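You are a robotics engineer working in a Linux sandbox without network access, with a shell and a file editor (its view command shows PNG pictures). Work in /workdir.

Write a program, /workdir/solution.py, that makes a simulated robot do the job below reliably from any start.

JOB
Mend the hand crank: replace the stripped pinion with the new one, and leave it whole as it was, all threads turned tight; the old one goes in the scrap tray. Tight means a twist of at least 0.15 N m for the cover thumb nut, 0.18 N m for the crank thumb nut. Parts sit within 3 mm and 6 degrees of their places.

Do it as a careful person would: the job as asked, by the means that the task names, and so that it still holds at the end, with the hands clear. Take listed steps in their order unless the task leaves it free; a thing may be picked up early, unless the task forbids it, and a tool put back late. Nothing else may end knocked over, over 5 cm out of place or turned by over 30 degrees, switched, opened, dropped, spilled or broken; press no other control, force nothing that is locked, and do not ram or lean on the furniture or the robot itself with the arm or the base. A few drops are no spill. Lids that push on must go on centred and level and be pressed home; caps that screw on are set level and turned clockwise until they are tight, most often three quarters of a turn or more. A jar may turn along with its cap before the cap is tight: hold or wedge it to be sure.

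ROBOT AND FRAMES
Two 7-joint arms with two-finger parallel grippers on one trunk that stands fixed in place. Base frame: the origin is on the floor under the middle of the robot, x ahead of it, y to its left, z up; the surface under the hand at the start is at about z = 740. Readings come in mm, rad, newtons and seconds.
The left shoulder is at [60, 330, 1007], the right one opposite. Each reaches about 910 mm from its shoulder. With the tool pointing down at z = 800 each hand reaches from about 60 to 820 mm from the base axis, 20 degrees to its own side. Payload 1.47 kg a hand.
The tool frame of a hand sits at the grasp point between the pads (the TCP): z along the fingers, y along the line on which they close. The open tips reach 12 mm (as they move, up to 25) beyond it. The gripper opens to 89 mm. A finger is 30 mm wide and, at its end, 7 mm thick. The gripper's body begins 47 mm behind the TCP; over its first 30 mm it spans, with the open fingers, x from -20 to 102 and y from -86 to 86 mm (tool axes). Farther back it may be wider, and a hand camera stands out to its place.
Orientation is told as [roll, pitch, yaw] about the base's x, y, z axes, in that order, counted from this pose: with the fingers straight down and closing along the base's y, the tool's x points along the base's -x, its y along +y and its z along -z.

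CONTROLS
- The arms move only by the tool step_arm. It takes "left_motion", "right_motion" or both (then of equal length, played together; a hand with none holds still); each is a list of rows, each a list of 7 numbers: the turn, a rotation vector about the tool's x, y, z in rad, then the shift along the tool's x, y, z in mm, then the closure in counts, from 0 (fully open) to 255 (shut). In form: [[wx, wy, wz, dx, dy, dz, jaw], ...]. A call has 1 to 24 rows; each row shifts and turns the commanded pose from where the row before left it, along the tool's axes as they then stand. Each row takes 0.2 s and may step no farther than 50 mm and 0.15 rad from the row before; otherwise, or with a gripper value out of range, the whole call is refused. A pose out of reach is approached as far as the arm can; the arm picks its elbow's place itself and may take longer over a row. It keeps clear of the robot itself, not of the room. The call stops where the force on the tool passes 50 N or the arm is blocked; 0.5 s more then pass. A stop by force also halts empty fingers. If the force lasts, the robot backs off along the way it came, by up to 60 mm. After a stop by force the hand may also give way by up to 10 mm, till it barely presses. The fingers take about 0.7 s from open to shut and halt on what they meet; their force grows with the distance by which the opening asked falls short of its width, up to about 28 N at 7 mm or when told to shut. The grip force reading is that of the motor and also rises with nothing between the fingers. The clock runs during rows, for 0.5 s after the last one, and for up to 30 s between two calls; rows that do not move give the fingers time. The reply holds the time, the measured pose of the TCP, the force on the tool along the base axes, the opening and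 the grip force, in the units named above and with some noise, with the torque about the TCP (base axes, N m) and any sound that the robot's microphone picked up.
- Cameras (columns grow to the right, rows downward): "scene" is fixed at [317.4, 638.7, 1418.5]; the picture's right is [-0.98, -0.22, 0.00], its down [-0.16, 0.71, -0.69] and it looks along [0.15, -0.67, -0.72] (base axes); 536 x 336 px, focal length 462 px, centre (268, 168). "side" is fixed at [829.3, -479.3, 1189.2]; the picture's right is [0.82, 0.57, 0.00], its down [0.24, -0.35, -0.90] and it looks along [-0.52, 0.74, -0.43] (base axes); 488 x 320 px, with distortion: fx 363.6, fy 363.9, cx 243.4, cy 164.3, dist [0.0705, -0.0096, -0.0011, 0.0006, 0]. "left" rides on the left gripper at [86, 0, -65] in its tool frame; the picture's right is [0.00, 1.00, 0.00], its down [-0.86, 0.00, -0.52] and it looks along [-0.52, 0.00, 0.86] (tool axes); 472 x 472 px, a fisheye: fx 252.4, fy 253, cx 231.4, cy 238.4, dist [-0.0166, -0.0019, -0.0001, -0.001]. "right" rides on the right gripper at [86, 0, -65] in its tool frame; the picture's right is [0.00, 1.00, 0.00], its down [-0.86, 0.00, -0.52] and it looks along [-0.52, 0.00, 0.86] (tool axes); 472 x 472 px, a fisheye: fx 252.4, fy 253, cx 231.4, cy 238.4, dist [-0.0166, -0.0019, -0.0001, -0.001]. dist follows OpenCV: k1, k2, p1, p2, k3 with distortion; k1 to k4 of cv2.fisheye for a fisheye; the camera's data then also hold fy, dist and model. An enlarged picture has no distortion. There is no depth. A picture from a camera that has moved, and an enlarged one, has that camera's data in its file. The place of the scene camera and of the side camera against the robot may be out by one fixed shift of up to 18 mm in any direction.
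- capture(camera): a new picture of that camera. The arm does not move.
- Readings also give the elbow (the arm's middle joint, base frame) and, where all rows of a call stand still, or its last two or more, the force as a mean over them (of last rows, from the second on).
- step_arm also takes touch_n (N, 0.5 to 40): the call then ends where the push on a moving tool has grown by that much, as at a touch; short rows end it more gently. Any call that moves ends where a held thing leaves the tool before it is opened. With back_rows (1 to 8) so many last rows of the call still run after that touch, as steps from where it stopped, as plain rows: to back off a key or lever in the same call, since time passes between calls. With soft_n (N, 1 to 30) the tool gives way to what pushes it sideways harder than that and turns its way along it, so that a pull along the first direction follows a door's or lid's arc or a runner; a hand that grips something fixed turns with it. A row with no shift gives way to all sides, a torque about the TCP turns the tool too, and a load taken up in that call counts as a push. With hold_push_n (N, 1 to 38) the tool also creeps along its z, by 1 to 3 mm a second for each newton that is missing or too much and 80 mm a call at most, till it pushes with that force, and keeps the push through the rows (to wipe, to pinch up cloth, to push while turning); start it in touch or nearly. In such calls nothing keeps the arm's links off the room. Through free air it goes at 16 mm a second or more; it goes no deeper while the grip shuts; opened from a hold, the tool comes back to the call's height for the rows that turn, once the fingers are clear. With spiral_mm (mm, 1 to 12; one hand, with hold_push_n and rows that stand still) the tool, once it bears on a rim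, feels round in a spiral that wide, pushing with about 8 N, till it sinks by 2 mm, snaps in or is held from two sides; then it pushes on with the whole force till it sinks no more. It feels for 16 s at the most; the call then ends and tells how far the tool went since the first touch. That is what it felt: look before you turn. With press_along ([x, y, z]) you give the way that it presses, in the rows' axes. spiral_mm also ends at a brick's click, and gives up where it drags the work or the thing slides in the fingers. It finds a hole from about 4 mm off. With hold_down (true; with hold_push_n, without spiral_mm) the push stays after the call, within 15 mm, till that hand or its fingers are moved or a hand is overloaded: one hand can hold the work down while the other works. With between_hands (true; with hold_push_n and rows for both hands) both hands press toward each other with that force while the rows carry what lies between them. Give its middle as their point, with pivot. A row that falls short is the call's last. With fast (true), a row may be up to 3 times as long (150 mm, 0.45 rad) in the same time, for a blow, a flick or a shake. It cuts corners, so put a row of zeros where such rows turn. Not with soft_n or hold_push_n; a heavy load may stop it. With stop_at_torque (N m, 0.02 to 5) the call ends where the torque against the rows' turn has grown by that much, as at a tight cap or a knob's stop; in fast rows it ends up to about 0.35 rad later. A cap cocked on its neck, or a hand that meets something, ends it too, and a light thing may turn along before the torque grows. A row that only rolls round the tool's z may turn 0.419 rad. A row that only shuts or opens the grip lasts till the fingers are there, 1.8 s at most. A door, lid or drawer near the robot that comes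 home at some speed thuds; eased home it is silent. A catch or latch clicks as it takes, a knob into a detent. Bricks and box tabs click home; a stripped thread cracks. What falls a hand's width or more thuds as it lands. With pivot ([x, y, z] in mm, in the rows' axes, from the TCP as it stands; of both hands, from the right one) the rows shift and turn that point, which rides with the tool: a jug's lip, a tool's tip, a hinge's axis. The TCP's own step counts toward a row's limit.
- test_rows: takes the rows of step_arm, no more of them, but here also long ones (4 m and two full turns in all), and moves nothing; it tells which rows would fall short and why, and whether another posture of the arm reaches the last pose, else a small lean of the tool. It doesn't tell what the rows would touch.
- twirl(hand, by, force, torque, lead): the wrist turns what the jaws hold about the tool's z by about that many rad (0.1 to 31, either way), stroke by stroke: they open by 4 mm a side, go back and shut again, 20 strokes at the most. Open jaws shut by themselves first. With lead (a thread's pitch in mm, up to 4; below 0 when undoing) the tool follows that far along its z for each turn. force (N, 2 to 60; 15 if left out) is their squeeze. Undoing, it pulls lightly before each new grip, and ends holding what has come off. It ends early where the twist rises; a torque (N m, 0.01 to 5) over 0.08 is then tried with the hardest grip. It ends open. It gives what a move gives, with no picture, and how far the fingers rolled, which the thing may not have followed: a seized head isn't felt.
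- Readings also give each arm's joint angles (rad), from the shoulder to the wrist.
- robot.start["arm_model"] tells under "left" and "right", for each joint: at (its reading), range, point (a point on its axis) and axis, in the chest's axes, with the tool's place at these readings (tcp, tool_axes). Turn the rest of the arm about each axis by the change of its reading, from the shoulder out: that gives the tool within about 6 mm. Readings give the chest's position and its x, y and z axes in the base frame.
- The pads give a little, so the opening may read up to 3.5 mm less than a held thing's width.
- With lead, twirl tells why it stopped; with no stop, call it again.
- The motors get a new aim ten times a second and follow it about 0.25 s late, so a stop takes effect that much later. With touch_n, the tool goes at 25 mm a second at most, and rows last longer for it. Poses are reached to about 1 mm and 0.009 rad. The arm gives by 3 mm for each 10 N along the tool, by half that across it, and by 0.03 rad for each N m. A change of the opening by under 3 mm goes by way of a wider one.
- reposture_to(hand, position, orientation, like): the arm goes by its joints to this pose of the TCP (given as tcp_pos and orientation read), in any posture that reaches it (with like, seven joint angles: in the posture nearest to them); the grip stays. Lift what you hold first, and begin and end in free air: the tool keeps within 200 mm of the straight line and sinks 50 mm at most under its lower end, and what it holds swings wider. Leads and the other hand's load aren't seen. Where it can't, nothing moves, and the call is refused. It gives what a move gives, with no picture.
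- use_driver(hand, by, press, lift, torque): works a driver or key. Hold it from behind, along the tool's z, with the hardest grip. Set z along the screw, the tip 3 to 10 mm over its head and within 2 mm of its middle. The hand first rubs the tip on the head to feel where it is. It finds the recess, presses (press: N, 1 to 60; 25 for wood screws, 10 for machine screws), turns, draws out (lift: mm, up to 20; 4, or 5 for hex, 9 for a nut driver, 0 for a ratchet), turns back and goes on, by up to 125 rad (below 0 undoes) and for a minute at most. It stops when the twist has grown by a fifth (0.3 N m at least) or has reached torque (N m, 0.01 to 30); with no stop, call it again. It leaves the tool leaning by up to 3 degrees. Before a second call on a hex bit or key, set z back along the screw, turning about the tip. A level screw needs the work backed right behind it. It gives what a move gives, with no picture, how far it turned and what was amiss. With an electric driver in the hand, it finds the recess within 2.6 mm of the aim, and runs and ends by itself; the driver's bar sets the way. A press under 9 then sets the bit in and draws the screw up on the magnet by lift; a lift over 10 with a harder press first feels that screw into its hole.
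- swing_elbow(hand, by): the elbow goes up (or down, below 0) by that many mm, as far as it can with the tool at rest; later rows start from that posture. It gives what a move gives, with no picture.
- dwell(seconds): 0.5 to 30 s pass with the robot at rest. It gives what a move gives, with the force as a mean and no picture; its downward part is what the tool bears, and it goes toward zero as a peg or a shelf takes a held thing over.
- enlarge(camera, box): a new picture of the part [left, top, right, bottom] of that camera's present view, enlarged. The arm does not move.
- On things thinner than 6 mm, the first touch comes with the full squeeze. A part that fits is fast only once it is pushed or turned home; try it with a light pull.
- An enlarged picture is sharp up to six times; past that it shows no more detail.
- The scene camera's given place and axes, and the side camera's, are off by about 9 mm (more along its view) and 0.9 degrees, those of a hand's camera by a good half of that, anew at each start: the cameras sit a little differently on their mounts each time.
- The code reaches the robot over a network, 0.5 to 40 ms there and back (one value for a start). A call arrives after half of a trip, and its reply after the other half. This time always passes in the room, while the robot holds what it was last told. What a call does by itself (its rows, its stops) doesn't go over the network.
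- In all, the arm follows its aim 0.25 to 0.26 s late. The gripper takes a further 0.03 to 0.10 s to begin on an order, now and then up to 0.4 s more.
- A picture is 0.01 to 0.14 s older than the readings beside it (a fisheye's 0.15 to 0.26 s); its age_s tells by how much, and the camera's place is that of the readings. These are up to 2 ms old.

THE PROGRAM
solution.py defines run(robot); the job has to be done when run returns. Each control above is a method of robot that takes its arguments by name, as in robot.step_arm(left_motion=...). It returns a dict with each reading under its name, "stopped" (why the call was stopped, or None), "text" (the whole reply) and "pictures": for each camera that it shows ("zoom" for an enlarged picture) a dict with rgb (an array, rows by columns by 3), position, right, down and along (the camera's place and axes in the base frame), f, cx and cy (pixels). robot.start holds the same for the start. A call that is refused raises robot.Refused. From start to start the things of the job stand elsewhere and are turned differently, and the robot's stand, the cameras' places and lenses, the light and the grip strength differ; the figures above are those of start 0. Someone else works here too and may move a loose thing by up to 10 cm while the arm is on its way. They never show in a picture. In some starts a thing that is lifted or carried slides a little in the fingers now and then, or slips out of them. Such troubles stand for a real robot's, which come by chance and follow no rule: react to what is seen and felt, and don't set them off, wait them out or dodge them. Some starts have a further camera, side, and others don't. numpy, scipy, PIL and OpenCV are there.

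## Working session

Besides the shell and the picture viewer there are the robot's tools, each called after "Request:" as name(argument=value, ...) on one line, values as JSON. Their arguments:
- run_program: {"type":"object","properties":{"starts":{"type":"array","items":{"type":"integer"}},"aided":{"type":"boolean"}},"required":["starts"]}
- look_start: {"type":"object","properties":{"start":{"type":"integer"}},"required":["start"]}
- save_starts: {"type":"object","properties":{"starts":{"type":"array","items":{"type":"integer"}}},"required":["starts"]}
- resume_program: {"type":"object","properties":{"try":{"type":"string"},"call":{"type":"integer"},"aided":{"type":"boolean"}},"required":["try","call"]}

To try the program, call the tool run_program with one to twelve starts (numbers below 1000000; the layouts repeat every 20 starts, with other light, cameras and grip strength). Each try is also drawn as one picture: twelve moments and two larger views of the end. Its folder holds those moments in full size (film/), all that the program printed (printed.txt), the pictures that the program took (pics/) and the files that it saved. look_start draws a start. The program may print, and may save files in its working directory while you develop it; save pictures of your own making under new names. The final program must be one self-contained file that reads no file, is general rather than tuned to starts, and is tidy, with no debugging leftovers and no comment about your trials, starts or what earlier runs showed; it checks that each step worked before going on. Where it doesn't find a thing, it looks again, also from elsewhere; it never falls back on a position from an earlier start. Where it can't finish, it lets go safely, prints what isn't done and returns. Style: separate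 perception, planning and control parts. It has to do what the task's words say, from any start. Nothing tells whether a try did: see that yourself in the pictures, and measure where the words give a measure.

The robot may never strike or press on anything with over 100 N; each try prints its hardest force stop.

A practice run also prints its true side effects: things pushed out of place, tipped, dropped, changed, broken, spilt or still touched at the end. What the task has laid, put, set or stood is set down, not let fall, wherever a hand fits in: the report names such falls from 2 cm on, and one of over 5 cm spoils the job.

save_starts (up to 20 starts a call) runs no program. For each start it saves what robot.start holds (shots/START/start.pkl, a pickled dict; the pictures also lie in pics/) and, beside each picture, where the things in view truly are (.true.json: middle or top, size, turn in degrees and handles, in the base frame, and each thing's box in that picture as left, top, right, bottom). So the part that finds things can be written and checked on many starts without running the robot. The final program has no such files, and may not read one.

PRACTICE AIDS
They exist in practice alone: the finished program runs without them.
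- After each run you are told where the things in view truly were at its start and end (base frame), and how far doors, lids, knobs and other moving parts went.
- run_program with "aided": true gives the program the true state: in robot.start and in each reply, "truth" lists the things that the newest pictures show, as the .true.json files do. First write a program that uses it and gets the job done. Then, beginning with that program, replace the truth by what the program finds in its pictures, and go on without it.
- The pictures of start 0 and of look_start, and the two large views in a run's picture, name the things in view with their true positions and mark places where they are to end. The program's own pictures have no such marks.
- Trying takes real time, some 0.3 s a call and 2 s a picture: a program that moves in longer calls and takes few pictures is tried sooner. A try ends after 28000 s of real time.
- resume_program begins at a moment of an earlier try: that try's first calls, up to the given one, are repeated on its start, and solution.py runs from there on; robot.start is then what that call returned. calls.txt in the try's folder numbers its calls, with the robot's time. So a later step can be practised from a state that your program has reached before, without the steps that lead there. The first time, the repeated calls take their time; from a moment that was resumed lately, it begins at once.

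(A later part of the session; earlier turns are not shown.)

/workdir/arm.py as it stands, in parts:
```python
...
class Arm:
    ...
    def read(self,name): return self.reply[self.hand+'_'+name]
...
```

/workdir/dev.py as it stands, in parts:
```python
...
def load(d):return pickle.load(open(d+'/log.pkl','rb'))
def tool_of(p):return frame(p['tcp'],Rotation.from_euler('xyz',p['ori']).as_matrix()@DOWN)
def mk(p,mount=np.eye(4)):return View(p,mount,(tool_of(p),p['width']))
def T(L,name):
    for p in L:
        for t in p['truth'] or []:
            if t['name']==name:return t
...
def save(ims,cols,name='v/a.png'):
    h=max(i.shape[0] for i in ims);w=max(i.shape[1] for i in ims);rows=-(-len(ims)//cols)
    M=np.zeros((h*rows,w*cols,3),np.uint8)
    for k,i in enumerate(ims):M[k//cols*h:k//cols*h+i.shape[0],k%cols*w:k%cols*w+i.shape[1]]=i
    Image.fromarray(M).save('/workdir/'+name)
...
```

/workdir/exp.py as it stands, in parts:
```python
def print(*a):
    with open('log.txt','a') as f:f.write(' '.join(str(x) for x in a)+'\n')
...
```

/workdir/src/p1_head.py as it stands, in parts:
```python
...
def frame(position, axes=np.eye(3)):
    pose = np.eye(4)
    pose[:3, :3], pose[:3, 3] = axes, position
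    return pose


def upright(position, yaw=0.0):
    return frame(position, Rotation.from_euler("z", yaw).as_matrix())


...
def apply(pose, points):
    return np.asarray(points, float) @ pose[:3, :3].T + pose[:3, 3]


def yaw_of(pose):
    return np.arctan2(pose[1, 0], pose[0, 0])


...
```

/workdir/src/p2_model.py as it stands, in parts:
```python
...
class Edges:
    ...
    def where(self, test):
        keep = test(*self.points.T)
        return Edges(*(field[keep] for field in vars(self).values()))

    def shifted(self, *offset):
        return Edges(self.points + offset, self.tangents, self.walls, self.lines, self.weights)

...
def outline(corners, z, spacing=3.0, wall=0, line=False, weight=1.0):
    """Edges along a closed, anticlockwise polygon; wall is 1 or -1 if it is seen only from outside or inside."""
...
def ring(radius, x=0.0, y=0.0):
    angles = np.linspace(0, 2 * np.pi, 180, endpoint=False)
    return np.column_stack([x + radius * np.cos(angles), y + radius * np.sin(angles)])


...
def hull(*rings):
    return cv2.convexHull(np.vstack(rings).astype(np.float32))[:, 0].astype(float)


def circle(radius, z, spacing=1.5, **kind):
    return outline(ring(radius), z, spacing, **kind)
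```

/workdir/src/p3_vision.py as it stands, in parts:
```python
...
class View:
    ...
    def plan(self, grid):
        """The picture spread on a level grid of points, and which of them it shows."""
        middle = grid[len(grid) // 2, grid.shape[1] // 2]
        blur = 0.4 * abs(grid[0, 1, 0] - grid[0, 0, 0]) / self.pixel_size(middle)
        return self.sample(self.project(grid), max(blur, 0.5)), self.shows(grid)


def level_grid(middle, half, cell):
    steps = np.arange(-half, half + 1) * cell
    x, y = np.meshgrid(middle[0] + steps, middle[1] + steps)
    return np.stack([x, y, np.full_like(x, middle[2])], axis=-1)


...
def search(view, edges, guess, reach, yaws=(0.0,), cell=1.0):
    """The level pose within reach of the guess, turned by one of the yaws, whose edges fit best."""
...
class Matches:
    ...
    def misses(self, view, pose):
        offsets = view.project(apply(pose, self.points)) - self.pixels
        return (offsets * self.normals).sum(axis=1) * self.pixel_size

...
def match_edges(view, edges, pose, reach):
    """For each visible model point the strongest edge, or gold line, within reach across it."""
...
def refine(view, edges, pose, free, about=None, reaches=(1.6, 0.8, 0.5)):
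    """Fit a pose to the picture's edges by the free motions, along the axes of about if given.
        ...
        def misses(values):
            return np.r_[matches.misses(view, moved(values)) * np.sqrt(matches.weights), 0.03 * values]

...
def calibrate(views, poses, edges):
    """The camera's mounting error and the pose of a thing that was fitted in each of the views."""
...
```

Request:
run_program(starts=[2,3,4,7], aided=true)

```text
start 2: the program ran to its end; ended at 39 s after 41 calls; force stops 0; side effects: none; picture: runs/015_start2/film.png
truly, at the start (base frame, mm): hand crank body middle [497.0, 214.0, 796.0], turned -114.0 degrees; new pinion middle [385.0, 64.0, 760.0], turned 17.0 degrees; gear cover middle [492.0, 204.0, 793.0], turned -114.0 degrees; crank arm middle [508.0, 238.0, 843.0], turned -114.0 degrees; cover thumb nut middle [441.0, 190.0, 806.0], turned -114.0 degrees; cover thumb nut middle [516.0, 156.0, 806.0], turned -114.0 degrees; crank thumb nut middle [498.0, 215.0, 835.0], turned -114.0 degrees; scrap top [482.0, -96.0, 756.0], turned 99.0 degrees; scrap tray middle [482.0, -96.0, 763.0], turned 99.0 degrees; hand crank board middle [425.0, 90.0, 755.0], turned -90.0 degrees; hand crank leaflet middle [734.0, 101.0, 873.0], turned -92.0 degrees; red t-shirt middle [615.0, 626.0, 776.0]
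truly, at the end (base frame, mm): hand crank body middle [497.0, 214.0, 796.0], turned -114.0 degrees; new pinion middle [385.0, 64.0, 760.0], turned 17.0 degrees; gear cover middle [492.0, 204.0, 793.0], turned -114.0 degrees; crank arm middle [508.0, 238.0, 843.0], turned -114.0 degrees; cover thumb nut middle [441.0, 190.0, 806.0], turned -114.0 degrees; cover thumb nut middle [516.0, 156.0, 806.0], turned -114.0 degrees; crank thumb nut middle [498.0, 215.0, 835.0], turned -114.0 degrees; scrap top [482.0, -96.0, 756.0], turned 99.0 degrees; hand crank board middle [425.0, 90.0, 755.0], turned -90.0 degrees; hand crank leaflet middle [734.0, 101.0, 873.0], turned -92.0 degrees; folded blue shorts middle [370.0, -622.0, 763.0], turned -90.0 degrees; folded blue shorts middle [356.0, -630.0, 747.0], turned -91.0 degrees; red t-shirt middle [615.0, 626.0, 776.0]; cream mending basket middle [610.0, 624.0, 770.0], turned -90.0 degrees; scrap tray middle [482.0, -96.0, 763.0], turned 99.0 degrees; blue shorts middle [596.0, -445.0, 771.0]

start 3: the program ran to its end; ended at 40 s after 41 calls; force stops 0; side effects: none; picture: runs/015_start3/film.png
truly, at the start (base frame, mm): hand crank body middle [490.0, 309.0, 796.0], turned -115.0 degrees; new pinion middle [419.0, 3.0, 760.0], turned -56.0 degrees; gear cover middle [485.0, 299.0, 793.0], turned -115.0 degrees; crank arm middle [501.0, 333.0, 843.0], turned -115.0 degrees; cover thumb nut middle [434.0, 286.0, 806.0], turned -115.0 degrees; cover thumb nut middle [508.0, 251.0, 806.0], turned -115.0 degrees; crank thumb nut middle [490.0, 310.0, 835.0], turned -115.0 degrees; scrap top [314.0, -38.0, 756.0], turned -165.0 degrees; scrap tray middle [314.0, -38.0, 763.0], turned -165.0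 degrees; hand crank board middle [425.0, 190.0, 755.0], turned -90.0 degrees; hand crank leaflet middle [721.0, 218.0, 873.0], turned -87.0 degrees
truly, at the end (base frame, mm): hand crank body middle [490.0, 309.0, 796.0], turned -115.0 degrees; new pinion middle [419.0, 3.0, 760.0], turned -56.0 degrees; gear cover middle [485.0, 299.0, 793.0], turned -115.0 degrees; crank arm middle [501.0, 333.0, 843.0], turned -115.0 degrees; cover thumb nut middle [434.0, 286.0, 806.0], turned -115.0 degrees; cover thumb nut middle [508.0, 251.0, 806.0], turned -115.0 degrees; crank thumb nut middle [490.0, 310.0, 835.0], turned -115.0 degrees; scrap top [314.0, -38.0, 756.0], turned -165.0 degrees; hand crank leaflet middle [721.0, 218.0, 873.0], turned -87.0 degrees; hand crank board middle [425.0, 190.0, 755.0], turned -90.0 degrees; folded blue shorts middle [370.0, -522.0, 763.0], turned -90.0 degrees; folded blue shorts middle [356.0, -530.0, 747.0], turned -91.0 degrees; red t-shirt middle [615.0, 726.0, 776.0]; cream mending basket middle [610.0, 724.0, 770.0], turned -90.0 degrees; blue shorts middle [596.0, -345.0, 771.0]

start 4: the program ran to its end; ended at 42 s after 41 calls; force stops 0; side effects: none; picture: runs/015_start4/film.png
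truly, at the start (base frame, mm): hand crank body middle [642.0, 98.0, 796.0], turned -76.0 degrees; new pinion middle [657.0, -46.0, 760.0], turned 118.0 degrees; gear cover middle [645.0, 87.0, 793.0], turned -76.0 degrees; crank arm middle [636.0, 123.0, 843.0], turned -76.0 degrees; cover thumb nut middle [613.0, 44.0, 806.0], turned -76.0 degrees; cover thumb nut middle [693.0, 64.0, 806.0], turned -76.0 degrees; crank thumb nut middle [642.0, 99.0, 835.0], turned -76.0 degrees; scrap top [469.0, -93.0, 756.0], turned 180.0 degrees; scrap tray middle [469.0, -93.0, 763.0], turned 180.0 degrees; hand crank board middle [575.0, 140.0, 755.0], turned -90.0 degrees; hand crank leaflet middle [859.0, 126.0, 873.0], turned -94.0 degrees
truly, at the end (base frame, mm): hand crank body middle [642.0, 98.0, 796.0], turned -76.0 degrees; new pinion middle [657.0, -46.0, 760.0], turned 118.0 degrees; gear cover middle [645.0, 87.0, 793.0], turned -76.0 degrees; crank arm middle [636.0, 123.0, 843.0], turned -76.0 degrees; cover thumb nut middle [613.0, 44.0, 806.0], turned -76.0 degrees; cover thumb nut middle [693.0, 64.0, 806.0], turned -76.0 degrees; crank thumb nut middle [642.0, 99.0, 835.0], turned -76.0 degrees; scrap top [469.0, -93.0, 756.0], turned 180.0 degrees; hand crank board middle [575.0, 140.0, 755.0], turned -90.0 degrees; hand crank leaflet middle [859.0, 126.0, 873.0], turned -94.0 degrees; scrap tray middle [469.0, -93.0, 763.0], turned 180.0 degrees; folded blue shorts middle [520.0, -572.0, 763.0], turned -90.0 degrees; folded blue shorts middle [506.0, -580.0, 747.0], turned -91.0 degrees

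start 7: the program ran to its end; ended at 40 s after 41 calls; force stops 0; side effects: none; picture: runs/015_start7/film.png
truly, at the start (base frame, mm): hand crank body middle [631.0, 141.0, 796.0], turned -96.0 degrees; new pinion middle [696.0, 261.0, 760.0], turned -60.0 degrees; gear cover middle [629.0, 130.0, 793.0], turned -95.0 degrees; crank arm middle [633.0, 167.0, 843.0], turned -96.0 degrees; cover thumb nut middle [585.0, 101.0, 806.0], turned -96.0 degrees; cover thumb nut middle [667.0, 93.0, 806.0], turned -96.0 degrees; crank thumb nut middle [631.0, 142.0, 835.0], turned -96.0 degrees; scrap top [505.0, -50.0, 756.0], turned -90.0 degrees; hand crank board middle [575.0, 240.0, 755.0], turned -90.0 degrees; scrap tray middle [505.0, -50.0, 763.0], turned -90.0 degrees; hand crank leaflet middle [878.0, 229.0, 873.0], turned -79.0 degrees
truly, at the end (base frame, mm): hand crank body middle [631.0, 141.0, 796.0], turned -96.0 degrees; new pinion middle [696.0, 261.0, 760.0], turned -60.0 degrees; gear cover middle [629.0, 130.0, 793.0], turned -95.0 degrees; crank arm middle [633.0, 167.0, 843.0], turned -96.0 degrees; cover thumb nut middle [585.0, 101.0, 806.0], turned -96.0 degrees; cover thumb nut middle [667.0, 93.0, 806.0], turned -96.0 degrees; crank thumb nut middle [631.0, 142.0, 835.0], turned -96.0 degrees; scrap top [505.0, -50.0, 756.0], turned -90.0 degrees; hand crank board middle [575.0, 240.0, 755.0], turned -90.0 degrees; hand crank leaflet middle [878.0, 229.0, 873.0], turned -79.0 degrees; scrap tray middle [505.0, -50.0, 763.0], turned -90.0 degrees; folded blue shorts middle [520.0, -472.0, 763.0], turned -90.0 degrees; folded blue shorts middle [506.0, -480.0, 747.0], turned -91.0 degrees
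```

```bash
cd /workdir && cat runs/015_start4/log.txt; cat runs/015_start7/log.txt | cut -c1-260 | head -60
```

```text
R t 3.1 p [312.7, -542.2, 1059.7] o [0.002, 0.002, -1.103] F [-0.4, -0.5, 0.2] T [0.0, 0.02, 0.0] w 89.0 0.0 j7 -2.059 elb 1207.9 
start joints [1.979, -0.88, -1.414, 1.66, -0.867, 1.634, -2.564]
rep t 6.8 p [565.1, 310.1, 1010.3] o [0.0, 0.002, -3.142] F [-0.4, -0.4, 0.3] T [0.0, -0.01, 0.02] w 88.7 0.0 j7 0.051 elb 1295.6 
time_s: 6.8
left_tcp_pos: [565.1, 310.1, 1010.3]
left_orientation: [0.0, 0.002, -3.142]
left_ft_force: [-0.4, -0.4, 0.3]
left_wrist_torque: [0.0, -0.01, 0.02]
left_grip_width: 88.7
left_finger_force: 0.0
left_joint angles: [-0.094, 0.096, 0.141, 1.803, -0.016, 1.243, 0.051]
left_elbow: [141.7, 328.9, 1295.6]
right_tcp_pos: [312.9, -542.2, 1059.7]
right_orientation: [0.003, 0.002, -1.103]
right_ft_force: [0.1, -0.3, 0.6]
right_wrist_torque: [-0.03, 0.0, 0.03]
right_grip_width: 89.0
right_finger_force: 0.0
right_joint angles: [0.62, -0.955, -0.82, 2.196, -0.641, 1.684, -2.059]
right_elbow: [-94.1, -488.4, 1207.9]
chest position: [0.0, 0.2, 1007.0]
chest axes: [[1.0, 0.0, 0.0001], [0.0, 1.0, 0.0], [-0.0001, 0.0, 1.0]]
 t 7.5 p [565.4, 310.0, 1010.2] o [-0.002, 0.0, -3.142] F [0.1, -0.7, -0.5] T [0.0, 0.0, 0.0] w 88.7 0.0 j7 0.052 elb 1293.1 
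[-0.094, 0.098, 0.141, 1.801, -0.016, 1.244, 0.052]
 t 11.5 p [568.0, -27.5, 1011.7] o [-0.002, 0.0, -3.142] F [0.3, 0.5, -0.7] T [-0.02, 0.0, 0.0] w 88.7 0.1 j7 0.723 elb 1225.3 
[0.361, 0.565, 0.387, 1.175, -0.208, 1.44, 0.723]
cal t 16.4 p [662.6, 11.4, 919.1] o [0.0, 0.003, -1.33] F [0.0, -0.2, -0.3] T [-0.02, -0.03, -0.03] w 88.7 0.0 j7 2.307 elb 1162.1 
[0.475, 0.853, 0.026, 0.923, -0.023, 1.368, 2.307] aim [664.   10.7 920. ]
    [662.6  11.4 919.2] [0.0, 0.003, -1.33]
    [662.6  11.4 919.2] [0.0, 0.003, -1.33]
    [662.6  11.4 919.1] [0.0, 0.003, -1.33]
cal t 22.5 p [596.2, 72.8, 903.2] o [0.004, 0.447, -2.898] F [-0.5, 0.2, -1.4] T [-0.05, -0.03, 0.01] w 88.7 0.1 j7 1.206 elb 1269.8 
[0.384, 0.297, 0.141, 1.967, -0.604, 0.63, 1.206] aim [597.9  72.6 904.1]
    [596.7  72.7 903.7] [0.002, 0.447, -2.894]
    [596.7  72.8 903.8] [0.002, 0.447, -2.894]
    [596.7  72.8 903.7] [0.002, 0.447, -2.894]
cal t 27.9 p [617.5, 100.0, 922.0] o [0.0, -0.3, 2.602] F [-0.2, 0.1, -0.7] T [-0.02, -0.04, 0.02] w 88.7 0.0 j7 -0.03 elb 1163.9 
[0.246, 0.852, 0.328, 0.916, -0.257, 1.705, -0.03] aim [618.7 100.6 923.3]
    [618.3  99.6 923.2] [0.0, -0.3, 2.602]
    [618.3  99.6 923.2] [0.0, -0.3, 2.602]
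    [618.3  99.6 923.1] [0.0, -0.3, 2.602]
cal t 33.5 p [664.4, 135.5, 910.2] o [-0.003, 0.005, 1.211] F [-0.1, -1.5, -0.4] T [0.03, 0.0, 0.01] w 88.7 0.1 j7 -1.415 elb 1206.9 
[-0.087, 0.693, 0.581, 1.333, -0.377, 1.223, -1.415] aim [665.1 136.9 910. ]
    [664.6 136.2 910.2] [-0.002, 0.005, 1.215]
    [664.6 136.2 910.1] [-0.002, 0.005, 1.215]
    [664.6 136.2 910.2] [-0.002, 0.005, 1.215]
cal t 38.3 p [624.4, 168.0, 909.7] o [-0.002, 0.002, 1.818] F [0.3, -0.3, 0.1] T [0.02, 0.03, -0.05] w 88.7 0.1 j7 -0.871 elb 1239.7 
[-0.154, 0.496, 0.536, 1.616, -0.276, 1.105, -0.871] aim [624.8 167.9 910. ]
    [624.5 167.7 909.8] [-0.001, 0.002, 1.815]
    [624.5 167.7 909.8] [-0.001, 0.002, 1.815]
    [624.5 167.7 909.8] [-0.001, 0.002, 1.815]
[657, -46, 790] every row is in reach
[693, 64, 829] every row is in reach
[503, -203, 790] every row is in reach
[344, 322, 857] every row is in reach
[300, 100, 782] every row is in reach
[280, 330, 782] every row is in reach
[700, 0, 930] left hand would fall short: row 1 (row 1: the arm is stretched; short by 23.0 mm and 0.0 rad; no clear posture reaches the last pose from here; it does with the tool turned by [-0.14, -0.227, 0.0] rad about the base axes)
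[500, -250, 900] left hand would fall short: row 1 (row 1: the arm is stretched; short by 32.0 mm and 0.0 rad; no clear posture reaches the last pose from here; it does with the tool turned by [-0.262, -0.454, 0.0] rad about the base axes)
R t 3.5 p [312.2, -541.9, 1060.5] o [0.0, -0.003, -1.344] F [-0.2, -0.2, 0.1] T [0.0, -0.01, -0.01] w 89.1 0.1 j7 -2.11 elb 1263.6 
start joints [-1.515, 0.557, 1.85, 1.977, -0.546, 1.367, -2.637]
rep t 7.5 p [565.4, 410.2, 1010.0] o [0.002, 0.002, -3.14] F [-0.3, 0.0, -0.5] T [-0.02, -0.04, 0.02] w 88.7 0.0 j7 -0.171 elb 1291.4 
time_s: 7.5
left_tcp_pos: [565.4, 410.2, 1010.0]
left_orientation: [0.002, 0.002, -3.14]
left_ft_force: [-0.3, 0.0, -0.5]
left_wrist_torque: [-0.02, -0.04, 0.02]
left_grip_width: 88.7
left_finger_force: 0.0
left_joint angles: [-0.03, 0.117, -0.138, 1.778, 0.019, 1.248, -0.171]
left_elbow: [145.1, 338.7, 1291.4]
right_tcp_pos: [311.9, -542.1, 1060.7]
right_orientation: [0.002, -0.003, -1.344]
right_ft_force: [0.0, -0.3, 0.3]
right_wrist_torque: [0.01, 0.01, 0.02]
right_grip_width: 89.1
right_finger_force: 0.0
right_joint angles: [0.162, -0.674, -0.618, 2.234, -0.374, 1.489, -2.11]
right_elbow: [-80.0, -387.1, 1263.6]
chest position: [-0.1, -0.0, 1006.9]
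chest axes: [[1.0, 0.0, 0.0], [0.0, 1.0, 0.0], [0.0, 0.0, 1.0]]
 t 8.2 p [564.1, 410.2, 1010.0] o [0.002, 0.002, 3.142] F [-0.8, 0.5, -0.4] T [-0.02, -0.02, 0.0] w 88.7 0.1 j7 -0.171 elb 1290.3 
[-0.03, 0.112, -0.136, 1.784, 0.017, 1.246, -0.171]
 t 11.4 p [565.4, 68.9, 1009.8] o [-0.003, 0.0, -3.138] F [0.1, -1.2, 0.3] T [-0.01, 0.04, 0.01] w 88.7 0.1 j7 0.511 elb 1269.6 
[0.361, 0.325, 0.143, 1.504, -0.049, 1.318, 0.511]
cal t 15.1 p [619.7, 50.4, 919.6] o [-0.003, 0.0, -1.676] F [0.3, 0.1, 0.1] T [0.03, -0.01, -0.05] w 88.7 0.0 j7 1.888 elb 1223.2 
[0.548, 0.581, -0.119, 1.377, 0.072, 1.19, 1.888] aim [621.5  51.5 920. ]
    [619.8  51.4 918.4] [-0.003, 0.0, -1.677]
    [619.8  51.4 918.4] [-0.003, 0.0, -1.677]
    [619.8  51.3 918.4] [-0.003, 0.0, -1.677]
cal t 21.1 p [579.3, 132.6, 904.7] o [-0.005, 0.448, 3.032] F [-0.1, 0.2, 0.0] T [0.01, -0.01, 0.02] w 88.7 0.1 j7 0.555 elb 1288.6 
[0.401, 0.134, -0.03, 2.234, -0.335, 0.358, 0.555] aim [580.5 132.2 904.1]
    [579.5 132.6 904.6] [-0.005, 0.449, 3.035]
    [579.5 132.7 904.6] [-0.005, 0.449, 3.035]
    [579.5 132.7 904.6] [-0.005, 0.449, 3.035]
cal t 26.4 p [608.3, 152.1, 922.1] o [-0.002, -0.302, 2.253] F [-0.7, 0.2, -1.7] T [0.01, -0.02, 0.0] w 88.7 0.0 j7 -0.456 elb 1212.5 
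[0.311, 0.637, 0.098, 1.253, -0.201, 1.522, -0.456] aim [609.7 151.5 923.3]
    [608.8 151.8 922.6] [-0.004, -0.3, 2.255]
    [608.8 151.8 922.7] [-0.004, -0.3, 2.255]
    [608.8 151.8 922.7] [-0.004, -0.3, 2.255]
cal t 31.9 p [666.2, 170.1, 910.1] o [0.001, 0.0, 0.864] F [0.3, 0.3, 0.4] T [0.02, -0.03, 0.03] w 88.7 0.1 j7 -1.894 elb 1218.8 
[-0.002, 0.614, 0.361, 1.388, -0.223, 1.18, -1.894] aim [665.7 169.7 910. ]
    [665.6 169.5 909. ] [0.001, 0.0, 0.864]
    [665.6 169.5 909. ] [0.001, 0.0, 0.864]
    [665.6 169.5 909. ] [0.001, 0.0, 0.864]
cal t 36.6 p [639.2, 213.1, 909.4] o [-0.002, 0.0, 1.466] F [1.0, -0.3, 0.2] T [0.01, 0.03, 0.0] w 88.7 0.0 j7 -1.393 elb 1247.1 
[-0.016, 0.466, 0.264, 1.602, -0.133, 1.091, -1.393] aim [638.4 212.6 910. ]
    [639.2 212.8 909.1] [0.0, 0.0, 1.464]
    [639.2 212.8 909.1] [0.0, 0.0, 1.464]
    [639.2 212.8 909.1] [0.0, 0.0, 1.464]
[657, -46, 790] every row is in reach
[693, 64, 829] every row is in reach
[503, -203, 790] every row is in reach
[344, 322, 857] every row is in reach
[300, 100, 782] every row is in reach
[280, 330, 782] every row is in reach
[700, 0, 930] left hand would fall short: row 1 (row 1: the arm is stretched; short by 25.0 mm and 0.0 rad; no clear posture reaches the last pose from here; it does with the tool turned by [-0.052, -0.524, 0.0] rad about the base axes)
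[500, -250, 900] left hand would fall short: row 1 (row 1: the arm is stretched; short by 31.0 mm and 0.0 rad; no clear posture reaches the last pose from here; it does with the tool turned by [-0.209, -0.157, 0.0] rad about the base axes)
```

```bash
cd /workdir && cat > t5.py <<'E'
exec(open('dev.py').read())
clear=lambda u,v,z:(u>0)|(np.abs(v)>20)
E=(outline(hull(ring(36.4),ring(13.4,48)),48,2,line=True,weight=2).where(clear)
 +outline(hull(ring(41.7),ring(18.7,48)),48,2).where(lambda u,v,z:((u>52)|(u<25))&clear(u,v,z))
 +outline(box(-44,85,-50,50),16,3).where(lambda u,v,z:(u>-43)|(np.abs(v)>25))
 +circle(11.6,61).shifted(46.1,41,0)+circle(11.6,61).shifted(46.1,-41,0)
 +circle(3.2,61,1).shifted(46.1,41,0)+circle(3.2,61,1).shifted(46.1,-41,0)+circle(12.7,90)+circle(4.1,90,1)+circle(3.2,88,1))
for d in sorted(glob.glob('runs/015*')):
    L=load(d);t=T(L,'crank thumb nut');g=upright([*t['centre'][:2],752],np.radians(t['yaw']))
    vs=[mk(p) for p in L if p['tag']=='cal'];ps=[];o=[]
    for v in vs:
        p,s=max((search(v,E,g@frame([0,0,dz]),14,np.radians([-2,0,2])) for dz in(-6,0,6)),key=lambda r:r[1]);p,q=refine(v,E,p,(X,Y,Z,YAW));p,q=refine(v,E,p,range(6));ps.append(p);o+=[s,q]
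    m,p,q=calibrate(vs,ps,E)
    print(d,np.array(o),'mount',m[:3,3],np.degrees(Rotation.from_matrix(m[:3,:3]).as_rotvec()),'pose',p[:3,3]-g[:3,3],np.degrees(yaw_of(p)-yaw_of(g)).round(2),round(q,2))
    for v in vs:
        x=v.picture;a,q=refine(v,E,p,(X,Y,YAW),reaches=(2,1,.6,.5));b,q2=refine(v,E,a,range(6),reaches=(.8,.5,.5))
        c=np.array([15,0,55.]);mt=match_edges(v,E,b,.5)
        print('  ',apply(np.linalg.inv(tool_of(x)),x['position']),(apply(a,c)-apply(p,c))[:2],np.degrees(yaw_of(a)-yaw_of(p)).round(2),round(q,2),'|',apply(b,c)-apply(p,c),np.degrees(Rotation.from_matrix(b[:3,:3]@p[:3,:3].T).as_rotvec()),round(q2,2),np.median(np.abs(mt.misses(v,b))).round(2),x.get('age_s'))
E
python3 t5.py
```

```text
runs/015_start2 [0.75 0.79 0.77 0.84 0.69 0.74 0.77 0.81 0.76 0.83] mount [3.72 0.15 0.51] [ 0.03 -0.22  0.3 ] pose [-0.26 -0.03 -1.81] -0.59 0.79
   [ 86.18   0.38 -63.67] [-0.01 -0.03] -0.02 0.78 | [ 0.   -0.04  0.14] [-0.09  0.11 -0.01] 0.78 0.07 0.205
   [ 86.04   0.23 -63.5 ] [-0.01 -0.  ] 0.06 0.83 | [-0.01 -0.02 -0.16] [0.05 0.06 0.06] 0.83 0.07 0.211
   [ 87.02  -0.09 -63.77] [0.1  0.09] 0.03 0.74 | [0.13 0.05 0.18] [-0.46  0.08  0.06] 0.75 0.1 0.207
   [ 86.18  -0.37 -63.73] [-0.01  0.03] 0.0 0.81 | [ 0.06  0.06 -0.01] [-0.17  0.31  0.  ] 0.81 0.08 0.224
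   [ 86.33  -0.18 -63.83] [-0.08 -0.08] -0.01 0.84 | [-0.06 -0.07 -0.01] [-0.06  0.09 -0.01] 0.83 0.09 0.229
runs/015_start3 [0.76 0.79 0.78 0.8  0.69 0.72 0.78 0.76 0.75 0.79] mount [-1.07 -1.56 10.8 ] [ 0.12 -0.2  -0.12] pose [-0.2   0.36 -1.52] 0.13 0.78
   [ 86.16  -0.31 -63.66] [ 0.03 -0.02] -0.01 0.78 | [0.08 0.   0.13] [-0.06  0.22  0.  ] 0.79 0.08 0.239
   [ 85.85   0.34 -63.75] [-0.01  0.02] 0.02 0.79 | [-0.   -0.02 -0.18] [0.22 0.06 0.02] 0.8 0.07 0.246
   [ 86.55   0.39 -63.83] [-0.02  0.06] -0.1 0.73 | [ 0.09 -0.03  0.33] [-0.43  0.19  0.07] 0.72 0.09 0.232
   [ 86.87  -0.14 -63.65] [-0.07 -0.02] 0.01 0.78 | [-0.01  0.   -0.06] [-0.17  0.35 -0.02] 0.76 0.07 0.24
   [ 86.71   0.01 -63.67] [ 0.02 -0.04] -0.02 0.79 | [ 0.03 -0.05 -0.08] [-0.03  0.1  -0.01] 0.79 0.09 0.25
runs/015_start4 [0.77 0.86 0.77 0.83 0.66 0.75 0.75 0.82 0.75 0.8 ] mount [-2.2   0.8   7.95] [-0.36  0.26  0.01] pose [-0.5  -0.72 -1.21] 0.31 0.8
   [ 85.71  -0.21 -63.94] [-0.    0.05] 0.07 0.83 | [0.03 0.06 0.02] [-0.13  0.2   0.02] 0.86 0.09 0.18
   [ 85.92   0.23 -64.05] [ 0.01 -0.01] 0.02 0.81 | [ 0.05 -0.01 -0.09] [-0.05  0.21  0.01] 0.83 0.08 0.169
   [ 86.62   0.51 -64.16] [ 0.01 -0.12] -0.14 0.73 | [ 0.14 -0.15  0.42] [-0.43 -0.25  0.06] 0.75 0.09 0.169
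   [ 86.92  -0.2  -63.77] [ 0.03 -0.09] 0.01 0.81 | [ 0.08 -0.04  0.14] [-0.28  0.17  0.  ] 0.82 0.07 0.16
   [ 86.64   0.16 -63.63] [-0.02  0.12] 0.01 0.77 | [ 0.01  0.09 -0.08] [ 0.2   0.25 -0.03] 0.81 0.13 0.172
runs/015_start7 [0.72 0.79 0.76 0.7  0.65 0.76 0.73 0.75 0.74 0.77] mount [2.17 2.68 0.78] [ 0.   -1.25 -0.48] pose [-0.5  -0.12 -1.41] 0.69 0.77
   [ 85.73   0.22 -63.8 ] [ 0.02 -0.12] 0.04 0.77 | [ 0.03 -0.13  0.14] [-0.09  0.12  0.04] 0.8 0.08 0.184
   [ 86.     0.18 -63.68] [0.01 0.04] 0.03 0.8 | [0.03 0.05 0.06] [-0.07  0.11  0.04] 0.8 0.07 0.182
   [ 86.71   0.22 -63.77] [ 0.09 -0.01] -0.06 0.74 | [ 0.12 -0.08  0.15] [-0.5  -0.23  0.02] 0.76 0.12 0.184
   [ 86.56  -0.21 -63.4 ] [-0.11  0.03] 0.02 0.8 | [-0.08  0.07 -0.09] [-0.4   0.17  0.01] 0.8 0.07 0.151
   [ 86.59  -0.03 -63.6 ] [ 0.03 -0.04] -0.01 0.82 | [ 0.04 -0.04  0.07] [ 0.13  0.1  -0.03] 0.81 0.11 0.155
```

```bash
cd /workdir && cat > t6.py <<'E'
exec(open('dev.py').read())
ims=[]
for d in sorted(glob.glob('runs/013*'))+sorted(glob.glob('runs/011*')):
    L=load(d);t=T(L,'hand crank board')
    g=level_grid([*t['centre'][:2],752],230,2.)[:,130:330]
    row=[]
    for p in L[:2]:
        v=mk(p);tone,sh=v.plan(g)
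        c=tone[...,[0,2]]-tone[...,1:2]
        mid=sh&(np.abs(g[...,0]-t['centre'][0])<120)&(np.abs(g[...,1]-t['centre'][1])<300)
        m=np.median(c[mid],axis=0);dd=np.linalg.norm(c-m,axis=-1)
        print(d,m,np.percentile(dd[mid],[50,70,80,85]),np.median(np.exp(tone[mid])-20,axis=0))
        im=np.clip(np.exp(tone)-20,0,255).astype(np.uint8)*sh[...,None]
        k=cv2.applyColorMap(np.clip(dd*255/.4,0,255).astype(np.uint8),cv2.COLORMAP_JET)[...,::-1]*sh[...,None]
        row.append((im,k))
    ims+=[np.vstack([row[0][0][230:][::-1],row[1][0][:230][::-1]]),np.vstack([row[0][1][230:][::-1],row[1][1][:230][::-1]])]
save(ims,8)
E
python3 t6.py
```

```text
runs/013_start11 [-0.18 -0.28] [0.02 0.04 0.06 0.27] [104.76 130.55  93.02]
runs/013_start11 [-0.18 -0.27] [0.02 0.03 0.1  0.28] [ 84.89 104.64  74.35]
runs/013_start13 [-0.24 -0.24] [0.02 0.05 0.23 0.31] [101.19 133.86 100.33]
runs/013_start13 [-0.24 -0.24] [0.02 0.04 0.29 0.32] [ 90.6  119.62  89.2 ]
runs/013_start15 [-0.23 -0.24] [0.02 0.04 0.21 0.31] [ 89.12 117.72  87.58]
runs/013_start15 [-0.23 -0.24] [0.02 0.04 0.28 0.31] [ 87.   112.89  84.54]
runs/013_start2 [-0.2  -0.25] [0.02 0.04 0.2  0.31] [ 90.83 113.59  83.12]
runs/013_start2 [-0.19 -0.25] [0.02 0.04 0.24 0.3 ] [75.05 93.09 68.09]
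runs/013_start3 [-0.23 -0.25] [0.02 0.04 0.06 0.3 ] [ 89.98 116.96  86.71]
runs/013_start3 [-0.22 -0.25] [0.02 0.04 0.12 0.28] [71.67 93.15 68.84]
runs/013_start4 [-0.2  -0.27] [0.02 0.03 0.06 0.25] [110.18 138.91 100.34]
runs/013_start4 [-0.2  -0.27] [0.02 0.03 0.12 0.3 ] [ 97.69 118.81  85.93]
runs/013_start5 [-0.2  -0.25] [0.02 0.04 0.07 0.29] [ 96.19 121.99  90.05]
runs/013_start5 [-0.2  -0.25] [0.02 0.04 0.16 0.3 ] [ 90.45 111.3   82.26]
runs/013_start6 [-0.24 -0.21] [0.02 0.04 0.17 0.3 ] [ 81.36 105.59  81.93]
runs/013_start6 [-0.24 -0.2 ] [0.02 0.04 0.28 0.3 ] [68.04 89.26 69.38]
runs/013_start7 [-0.23 -0.28] [0.02 0.03 0.05 0.2 ] [ 97.7  127.37  91.52]
runs/013_start7 [-0.23 -0.28] [0.02 0.04 0.07 0.3 ] [ 90.28 115.3   83.44]
runs/013_start9 [-0.27 -0.17] [0.02 0.04 0.2  0.31] [ 94.57 127.44 104.78]
runs/013_start9 [-0.26 -0.16] [0.03 0.05 0.24 0.3 ] [ 79.5  105.59  87.18]
runs/011_start1 [-0.21 -0.28] [0.02 0.04 0.14 0.3 ] [119.85 151.87 109.61]
runs/011_start1 [-0.22 -0.28] [0.02 0.04 0.16 0.31] [ 95.42 120.2   86.81]
```

View /workdir/v/a.png

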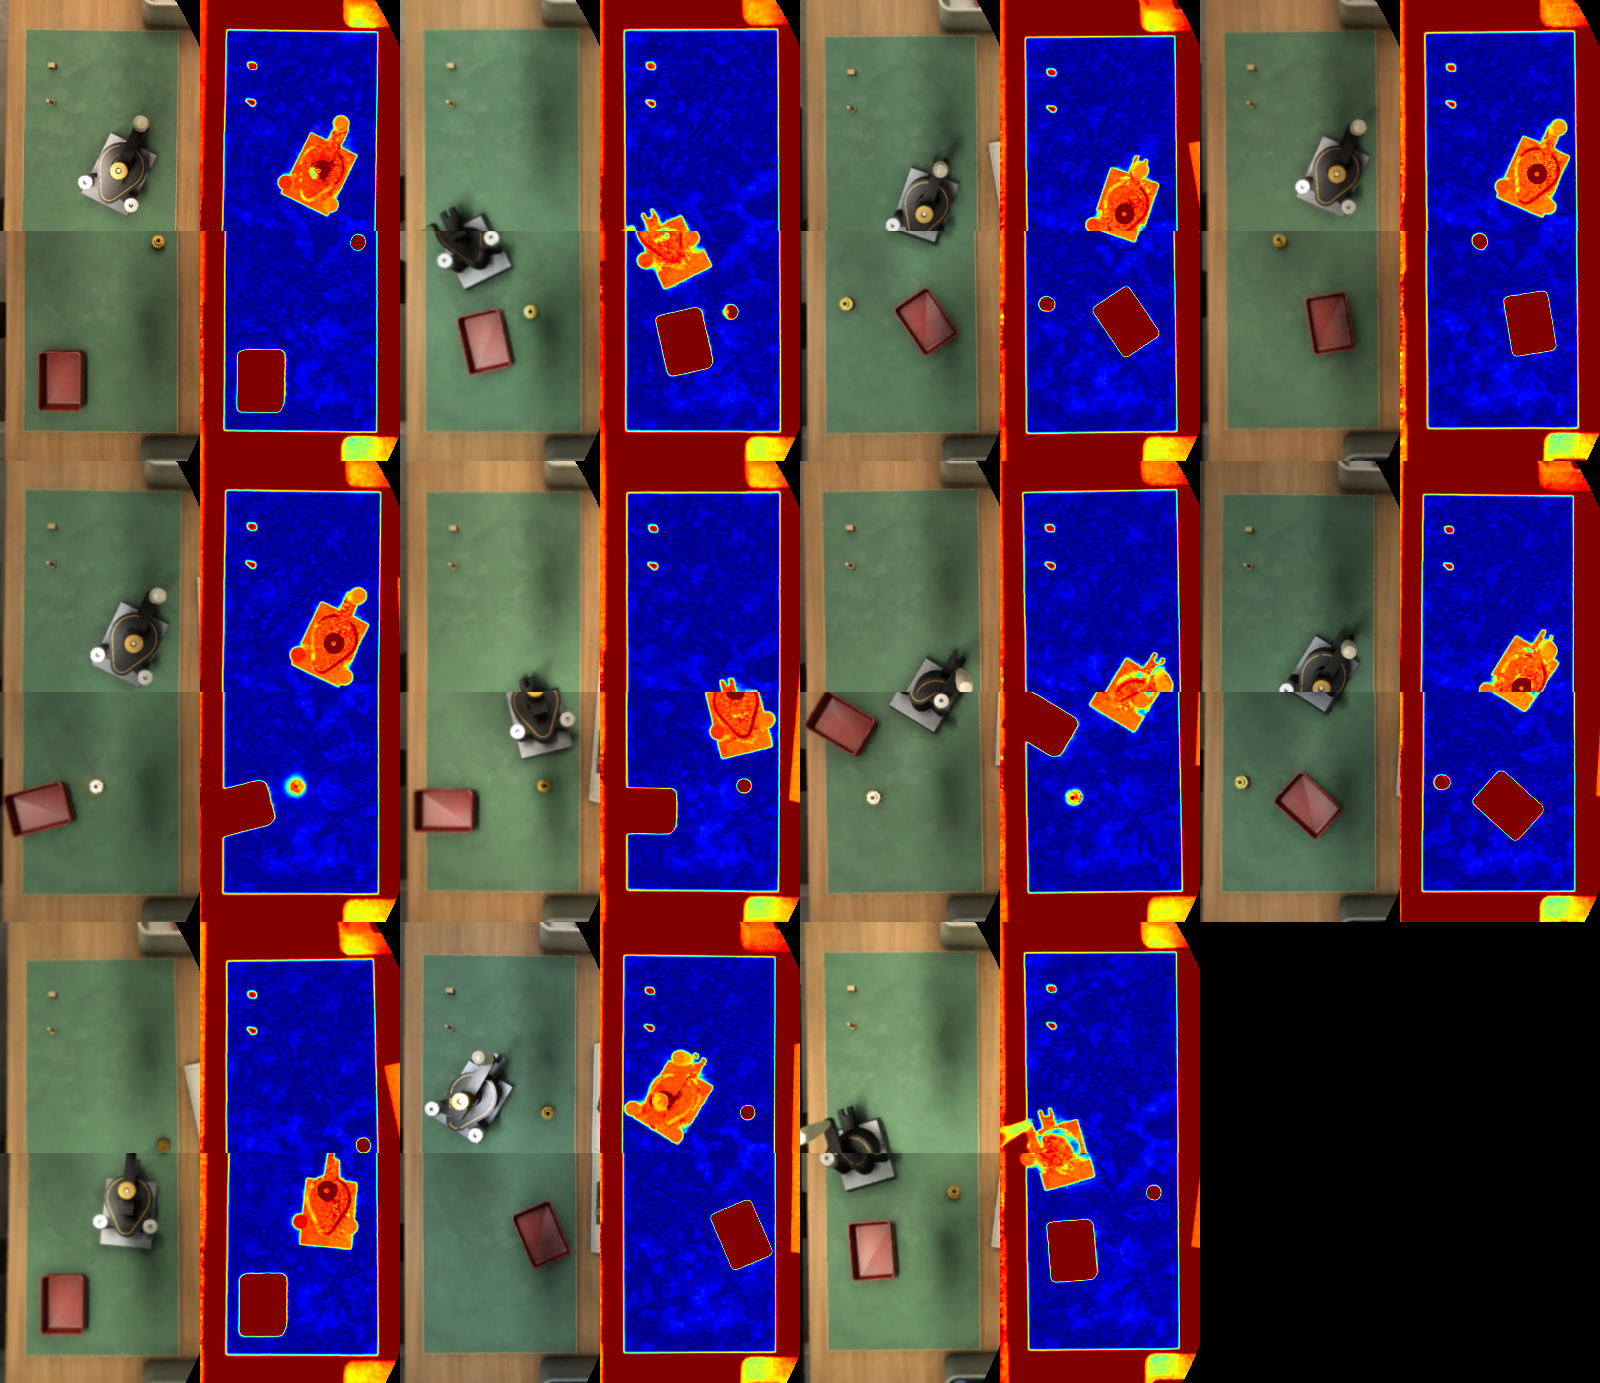

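```bash
cd /workdir && cat prog.py | head -80; ls runs/00[5-9]_start0 runs/012_start1; for d in runs/012_start1; do cat $d/printed.txt | cut -c1-250 | head -60; done; python3 - <<'E'
import json,glob,numpy as np
for s in range(20):
    th={}
    for f in glob.glob(f'/workdir/shots/{s}/pics/*.true.json'):
        for t in json.load(open(f))['things']:th[t['name']]=t
    m=th['hand crank board']['centre'];l=th.get('hand crank leaflet')
    if l:
        a=np.radians(l['yaw']);n=np.array([-np.sin(a),np.cos(a)]);e=np.array([np.cos(a),np.sin(a)])
        c=np.array(l['centre'][:2])-n*96.5
        print(s,m,'foot ends rel. mat far edge',[(round(p[0]-m[0]-155),round(p[1]-m[1])) for p in (c+210*e,c-210*e)],'axle',th.get('crank thumb nut',{}).get('centre'),th['hand crank body']['yaw'],'pin',th.get('new pinion',{}).get('centre'),'tray',th.get('scrap tray',{}).get('centre'))
E
```

```text
def run(robot):
    L=Arm(robot,'left');R=Arm(robot,'right')
    p=R.position;az=np.arctan2(p[1]+330,p[0]-60)
    R.move([60+330*np.cos(-.7),-330+330*np.sin(-.7),1060],-.7-az,near=True)
    L.move([500,200,930],np.pi/2);L.show()
    def t(p):
        a=tool_axes(L.angles);d=a.T@(np.array(p)-L.aim)
        r=robot.test_rows(left_motion=[[0,0,0,*map(float,d),0]]);print(np.round(p),r['text'][:330].replace('\n',' | '),[k for k in r] if first else '');first.clear()
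    first=[1]
    for z in (780,860,930):
        for az in (-.1,-.7):
            t([60+760*np.cos(az),330+760*np.sin(az),z])
    L.move([640,99,930]);L.show();L.move([693,64,860]);L.show()
    L.reply=robot.swing_elbow(hand='left',by=200);L.show('swing');L.move([693,64,860]);L.show()
    print(L.read('joint angles'))
    L.move([600,0,860]);L.move([600,-20,820]);L.move([657,-46,810]);L.show();print(L.read('joint angles'))
    L.move([560,0,900]);L.jaw=255;L.move([540,80,900],0.24+np.pi/2);L.move([540,80,781]);L.show()
    L.line([600,90,781],step=2,touch_n=30);L.show('push')
    L.line([540,80,781]);L.line([540,80,930]);capture(L,'x');print(find(L.lens,'hand crank body'))
runs/005_start0:
calls.txt
film
film.png
pics
printed.txt
solution.py

runs/006_start0:
calls.txt
film
film.png
pics
printed.txt
solution.py

runs/007_start0:
calls.txt
film
film.png
pics
printed.txt
solution.py

runs/008_start0:
calls.txt
film
film.png
pics
printed.txt
solution.py

runs/009_start0:
calls.txt
film
film.png
pics
printed.txt
solution.py

runs/012_start1:
calls.txt
film
film.png
log.txt
pics
printed.txt
solution.py
0 [425.0, 90.0, 755.0] foot ends rel. mat far edge [(27, -207), (71, 211)] axle [464.0, 232.0, 835.0] -64.0 pin [500.0, 78.0, 760.0] tray [500.0, -89.0, 763.0]
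1 [425.0, 90.0, 755.0] foot ends rel. mat far edge [(22, -192), (81, 224)] axle [344.0, 103.0, 835.0] -74.0 pin [527.0, 5.0, 760.0] tray [370.0, -106.0, 763.0]
2 [425.0, 90.0, 755.0] foot ends rel. mat far edge [(50, -196), (65, 224)] axle [498.0, 215.0, 835.0] -114.0 pin [385.0, 64.0, 760.0] tray [482.0, -96.0, 763.0]
3 [425.0, 190.0, 755.0] foot ends rel. mat far edge [(56, -187), (34, 233)] axle [490.0, 310.0, 835.0] -115.0 pin [419.0, 3.0, 760.0] tray [314.0, -38.0, 763.0]
4 [575.0, 140.0, 755.0] foot ends rel. mat far edge [(18, -217), (47, 202)] axle [642.0, 99.0, 835.0] -76.0 pin [657.0, -46.0, 760.0] tray [469.0, -93.0, 763.0]
5 [475.0, 140.0, 755.0] foot ends rel. mat far edge [(30, -152), (52, 268)] axle [541.0, 149.0, 835.0] -122.0 pin [421.0, -69.0, 760.0] tray [365.0, 70.0, 763.0]
7 [575.0, 240.0, 755.0] foot ends rel. mat far edge [(93, -236), (13, 177)] axle [631.0, 142.0, 835.0] -96.0 pin [696.0, 261.0, 760.0] tray [505.0, -50.0, 763.0]
8 [462.0, 190.0, 755.0] foot ends rel. mat far edge [(18, -199), (18, 221)] axle [450.0, 218.0, 835.0] -87.0 pin [463.0, -4.0, 760.0] tray [392.0, -100.0, 763.0]
10 [425.0, 90.0, 755.0] foot ends rel. mat far edge [(76, -223), (69, 197)] axle [381.0, 91.0, 835.0] -53.0 pin [321.0, -44.0, 760.0] tray [499.0, -95.0, 763.0]
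12 [575.0, 140.0, 755.0] foot ends rel. mat far edge [(16, -135), (16, 285)] axle [625.0, 103.0, 835.0] -103.0 pin [604.0, 263.0, 760.0] tray [468.0, -89.0, 763.0]
13 [475.0, 40.0, 755.0] foot ends rel. mat far edge [(62, -231), (55, 189)] axle [414.0, 16.0, 835.0] -64.0 pin [530.0, -123.0, 760.0] tray [445.0, -178.0, 763.0]
14 [475.0, 40.0, 755.0] foot ends rel. mat far edge [(16, -160), (96, 253)] axle [391.0, 37.0, 835.0] -85.0 pin [558.0, 115.0, 760.0] tray [361.0, -126.0, 763.0]
15 [425.0, 190.0, 755.0] foot ends rel. mat far edge [(93, -235), (20, 179)] axle [478.0, 266.0, 835.0] -110.0 pin [322.0, 52.0, 760.0] tray [478.0, 16.0, 763.0]
17 [475.0, 190.0, 755.0] foot ends rel. mat far edge [(24, -136), (17, 284)] axle [542.0, 171.0, 835.0] -95.0 pin [376.0, 143.0, 760.0] tray [427.0, -67.0, 763.0]
18 [425.0, 140.0, 755.0] foot ends rel. mat far edge [(68, -191), (17, 226)] axle [414.0, 146.0, 835.0] -82.0 pin [533.0, 142.0, 760.0] tray [388.0, -110.0, 763.0]
```

```bash
cd /workdir && sed -n '/^def print/,$p' runs/012_start1/solution.py | head -70; cat runs/012_start1/log.txt | cut -c1-230 | head -60; tail -12 runs/012_start1/calls.txt | cut -c1-200
```

```text
def print(*a):
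    with open('log.txt','a') as f:f.write(' '.join(str(x) for x in a)+'\n')
def run(robot):
    L=Arm(robot,'left')
    L.move([400,350,900],np.pi/2)
    def test(tag,rows,back,n=6,**k):
        print(tag)
        for i in range(n):
            L.rows(rows,**k);a=L.position;oa=L.read('orientation')
            L.rows(back,**k);print('  ',a,oa,L.position,L.read('orientation'),L.reply['time_s'])
    z=lambda d,n=1:[[0,0,0,0,0,d/n,0]]*n
    still=[[0]*7]
    test('z40 1row',z(40),z(-40))
    test('z40 +still',z(40)+still*3,z(-40)+still*3)
    test('z10 touch',z(10,4),z(-10,4),touch_n=5)
    test('z40 10row',z(40,10),z(-40,10),4)
    test('still',still,still,3)
    test('x.5',[[0,0,0,.5,0,0,0]],[[0,0,0,.5,0,0,0]],5)
    test('rot',[[.02,0,0,0,0,0,0]],[[-.02,0,0,0,0,0,0]],3)
z40 1row
   [400.5 350.  859.6] [0.0, -0.004, 1.571] [400.5 350.  899.2] [-0.005, -0.003, 1.571] 4.2
   [399.3 351.3 859.7] [0.0, -0.004, 1.569] [399.5 352.3 900.4] [-0.005, -0.004, 1.569] 5.6
   [400.6 352.1 859.6] [-0.002, -0.003, 1.569] [399.5 351.5 898.9] [-0.003, -0.003, 1.571] 7.4
   [398.3 351.2 858.3] [0.0, -0.003, 1.569] [399.1 349.6 899.8] [-0.003, -0.003, 1.569] 8.9
   [400.  350.7 861.1] [0.0, -0.003, 1.569] [400.  348.9 900.7] [-0.005, -0.003, 1.571] 10.4
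   [400.  348.  860.8] [0.0, -0.003, 1.569] [400.3 347.1 899.2] [-0.005, -0.003, 1.569] 11.8
z40 +still
   [400.4 348.  862.9] [-0.002, -0.004, 1.569] [400.6 348.1 901.4] [-0.002, -0.004, 1.569] 14.4
   [400.6 348.9 861. ] [-0.002, -0.004, 1.569] [401.7 349.2 899.6] [-0.002, -0.004, 1.569] 17.1
   [400.3 349.7 859.8] [-0.002, -0.004, 1.569] [399.5 349.5 898.5] [-0.003, -0.004, 1.569] 19.7
   [399.  349.3 858. ] [-0.002, -0.004, 1.569] [399.9 350.8 897.5] [-0.003, -0.004, 1.569] 22.4
   [399.6 350.9 858.7] [-0.002, -0.004, 1.569] [398.9 351.4 897.4] [-0.003, -0.004, 1.569] 25.0
   [399.  350.7 858.2] [-0.002, -0.004, 1.569] [400.1 349.9 897.9] [-0.002, -0.004, 1.569] 27.6
z10 touch
   [400.3 349.4 889.4] [-0.002, -0.004, 1.569] [400.  349.1 901.1] [-0.003, -0.004, 1.569] 30.2
   [399.6 350.1 890.1] [-0.002, -0.004, 1.569] [399.3 349.7 899.9] [-0.003, -0.004, 1.569] 32.9
   [399.8 349.9 890. ] [-0.002, -0.004, 1.571] [399.6 349.5 899.8] [-0.003, -0.004, 1.569] 35.5
   [400.8 349.7 890.2] [-0.002, -0.004, 1.569] [400.3 349.5 900.2] [-0.003, -0.004, 1.571] 38.1
   [400.6 349.6 889.6] [-0.002, -0.004, 1.569] [400.2 349.6 899.8] [-0.002, -0.004, 1.569] 40.8
   [400.  349.9 890.3] [-0.002, -0.004, 1.569] [399.6 349.8 899.9] [-0.002, -0.004, 1.569] 43.4
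z40 10row
   [400.5 350.  860.2] [-0.002, -0.004, 1.569] [400.2 350.  900.3] [-0.003, -0.004, 1.569] 48.4
   [399.7 349.6 860.2] [-0.002, -0.004, 1.569] [399.7 348.7 901. ] [-0.003, -0.004, 1.569] 53.5
   [399.2 349.7 860.4] [-0.002, -0.004, 1.569] [399.8 350.1 900.5] [-0.003, -0.004, 1.571] 58.5
   [399.8 349.4 859.5] [-0.002, -0.004, 1.569] [399.5 349.7 899.8] [-0.003, -0.004, 1.569] 63.5
still
   [399.5 349.7 899.6] [-0.002, -0.004, 1.569] [399.5 349.7 899.6] [-0.002, -0.004, 1.569] 65.0
   [399.5 349.7 899.6] [-0.002, -0.004, 1.569] [399.5 349.7 899.6] [-0.002, -0.004, 1.569] 66.4
   [399.5 349.7 899.6] [-0.002, -0.004, 1.569] [399.5 349.7 899.6] [-0.002, -0.004, 1.569] 67.8
x.5
   [399.5 349.7 899.6] [-0.002, -0.004, 1.569] [399.9 348.3 900.7] [-0.002, -0.004, 1.569] 69.3
   [400.1 348.5 899.3] [-0.002, -0.004, 1.569] [399.6 347.6 899.5] [-0.002, -0.004, 1.569] 70.7
   [400.6 347.  899.5] [-0.002, -0.004, 1.569] [400.5 347.1 899.5] [-0.002, -0.004, 1.569] 72.1
   [400.  346.3 899.5] [-0.002, -0.004, 1.569] [400.1 346.3 899.5] [-0.002, -0.004, 1.569] 73.6
   [399.7 345.3 899.3] [-0.002, -0.004, 1.569] [399.7 345.3 899.3] [-0.002, -0.004, 1.569] 75.0
rot
   [400.  344.1 899.4] [-0.019, 0.004, 1.569] [400.2 344.2 899.3] [-0.002, -0.004, 1.569] 76.4
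   [400.  344.1 899.3] [-0.019, 0.003, 1.569] [400.2 344.1 899.3] [-0.002, -0.003, 1.569] 77.9
   [400.3 344.7 899.4] [-0.02, 0.003, 1.569] [400.5 344.4 899.5] [-0.002, -0.004, 1.569] 79.3
56 71.4 s step_arm
57 72.1 s step_arm
58 72.8 s step_arm
59 73.6 s step_arm
60 74.3 s step_arm
61 75.0 s step_arm
62 75.7 s step_arm
63 76.4 s step_arm
64 77.2 s step_arm
65 77.9 s step_arm
66 78.6 s step_arm
67 79.3 s step_arm
```

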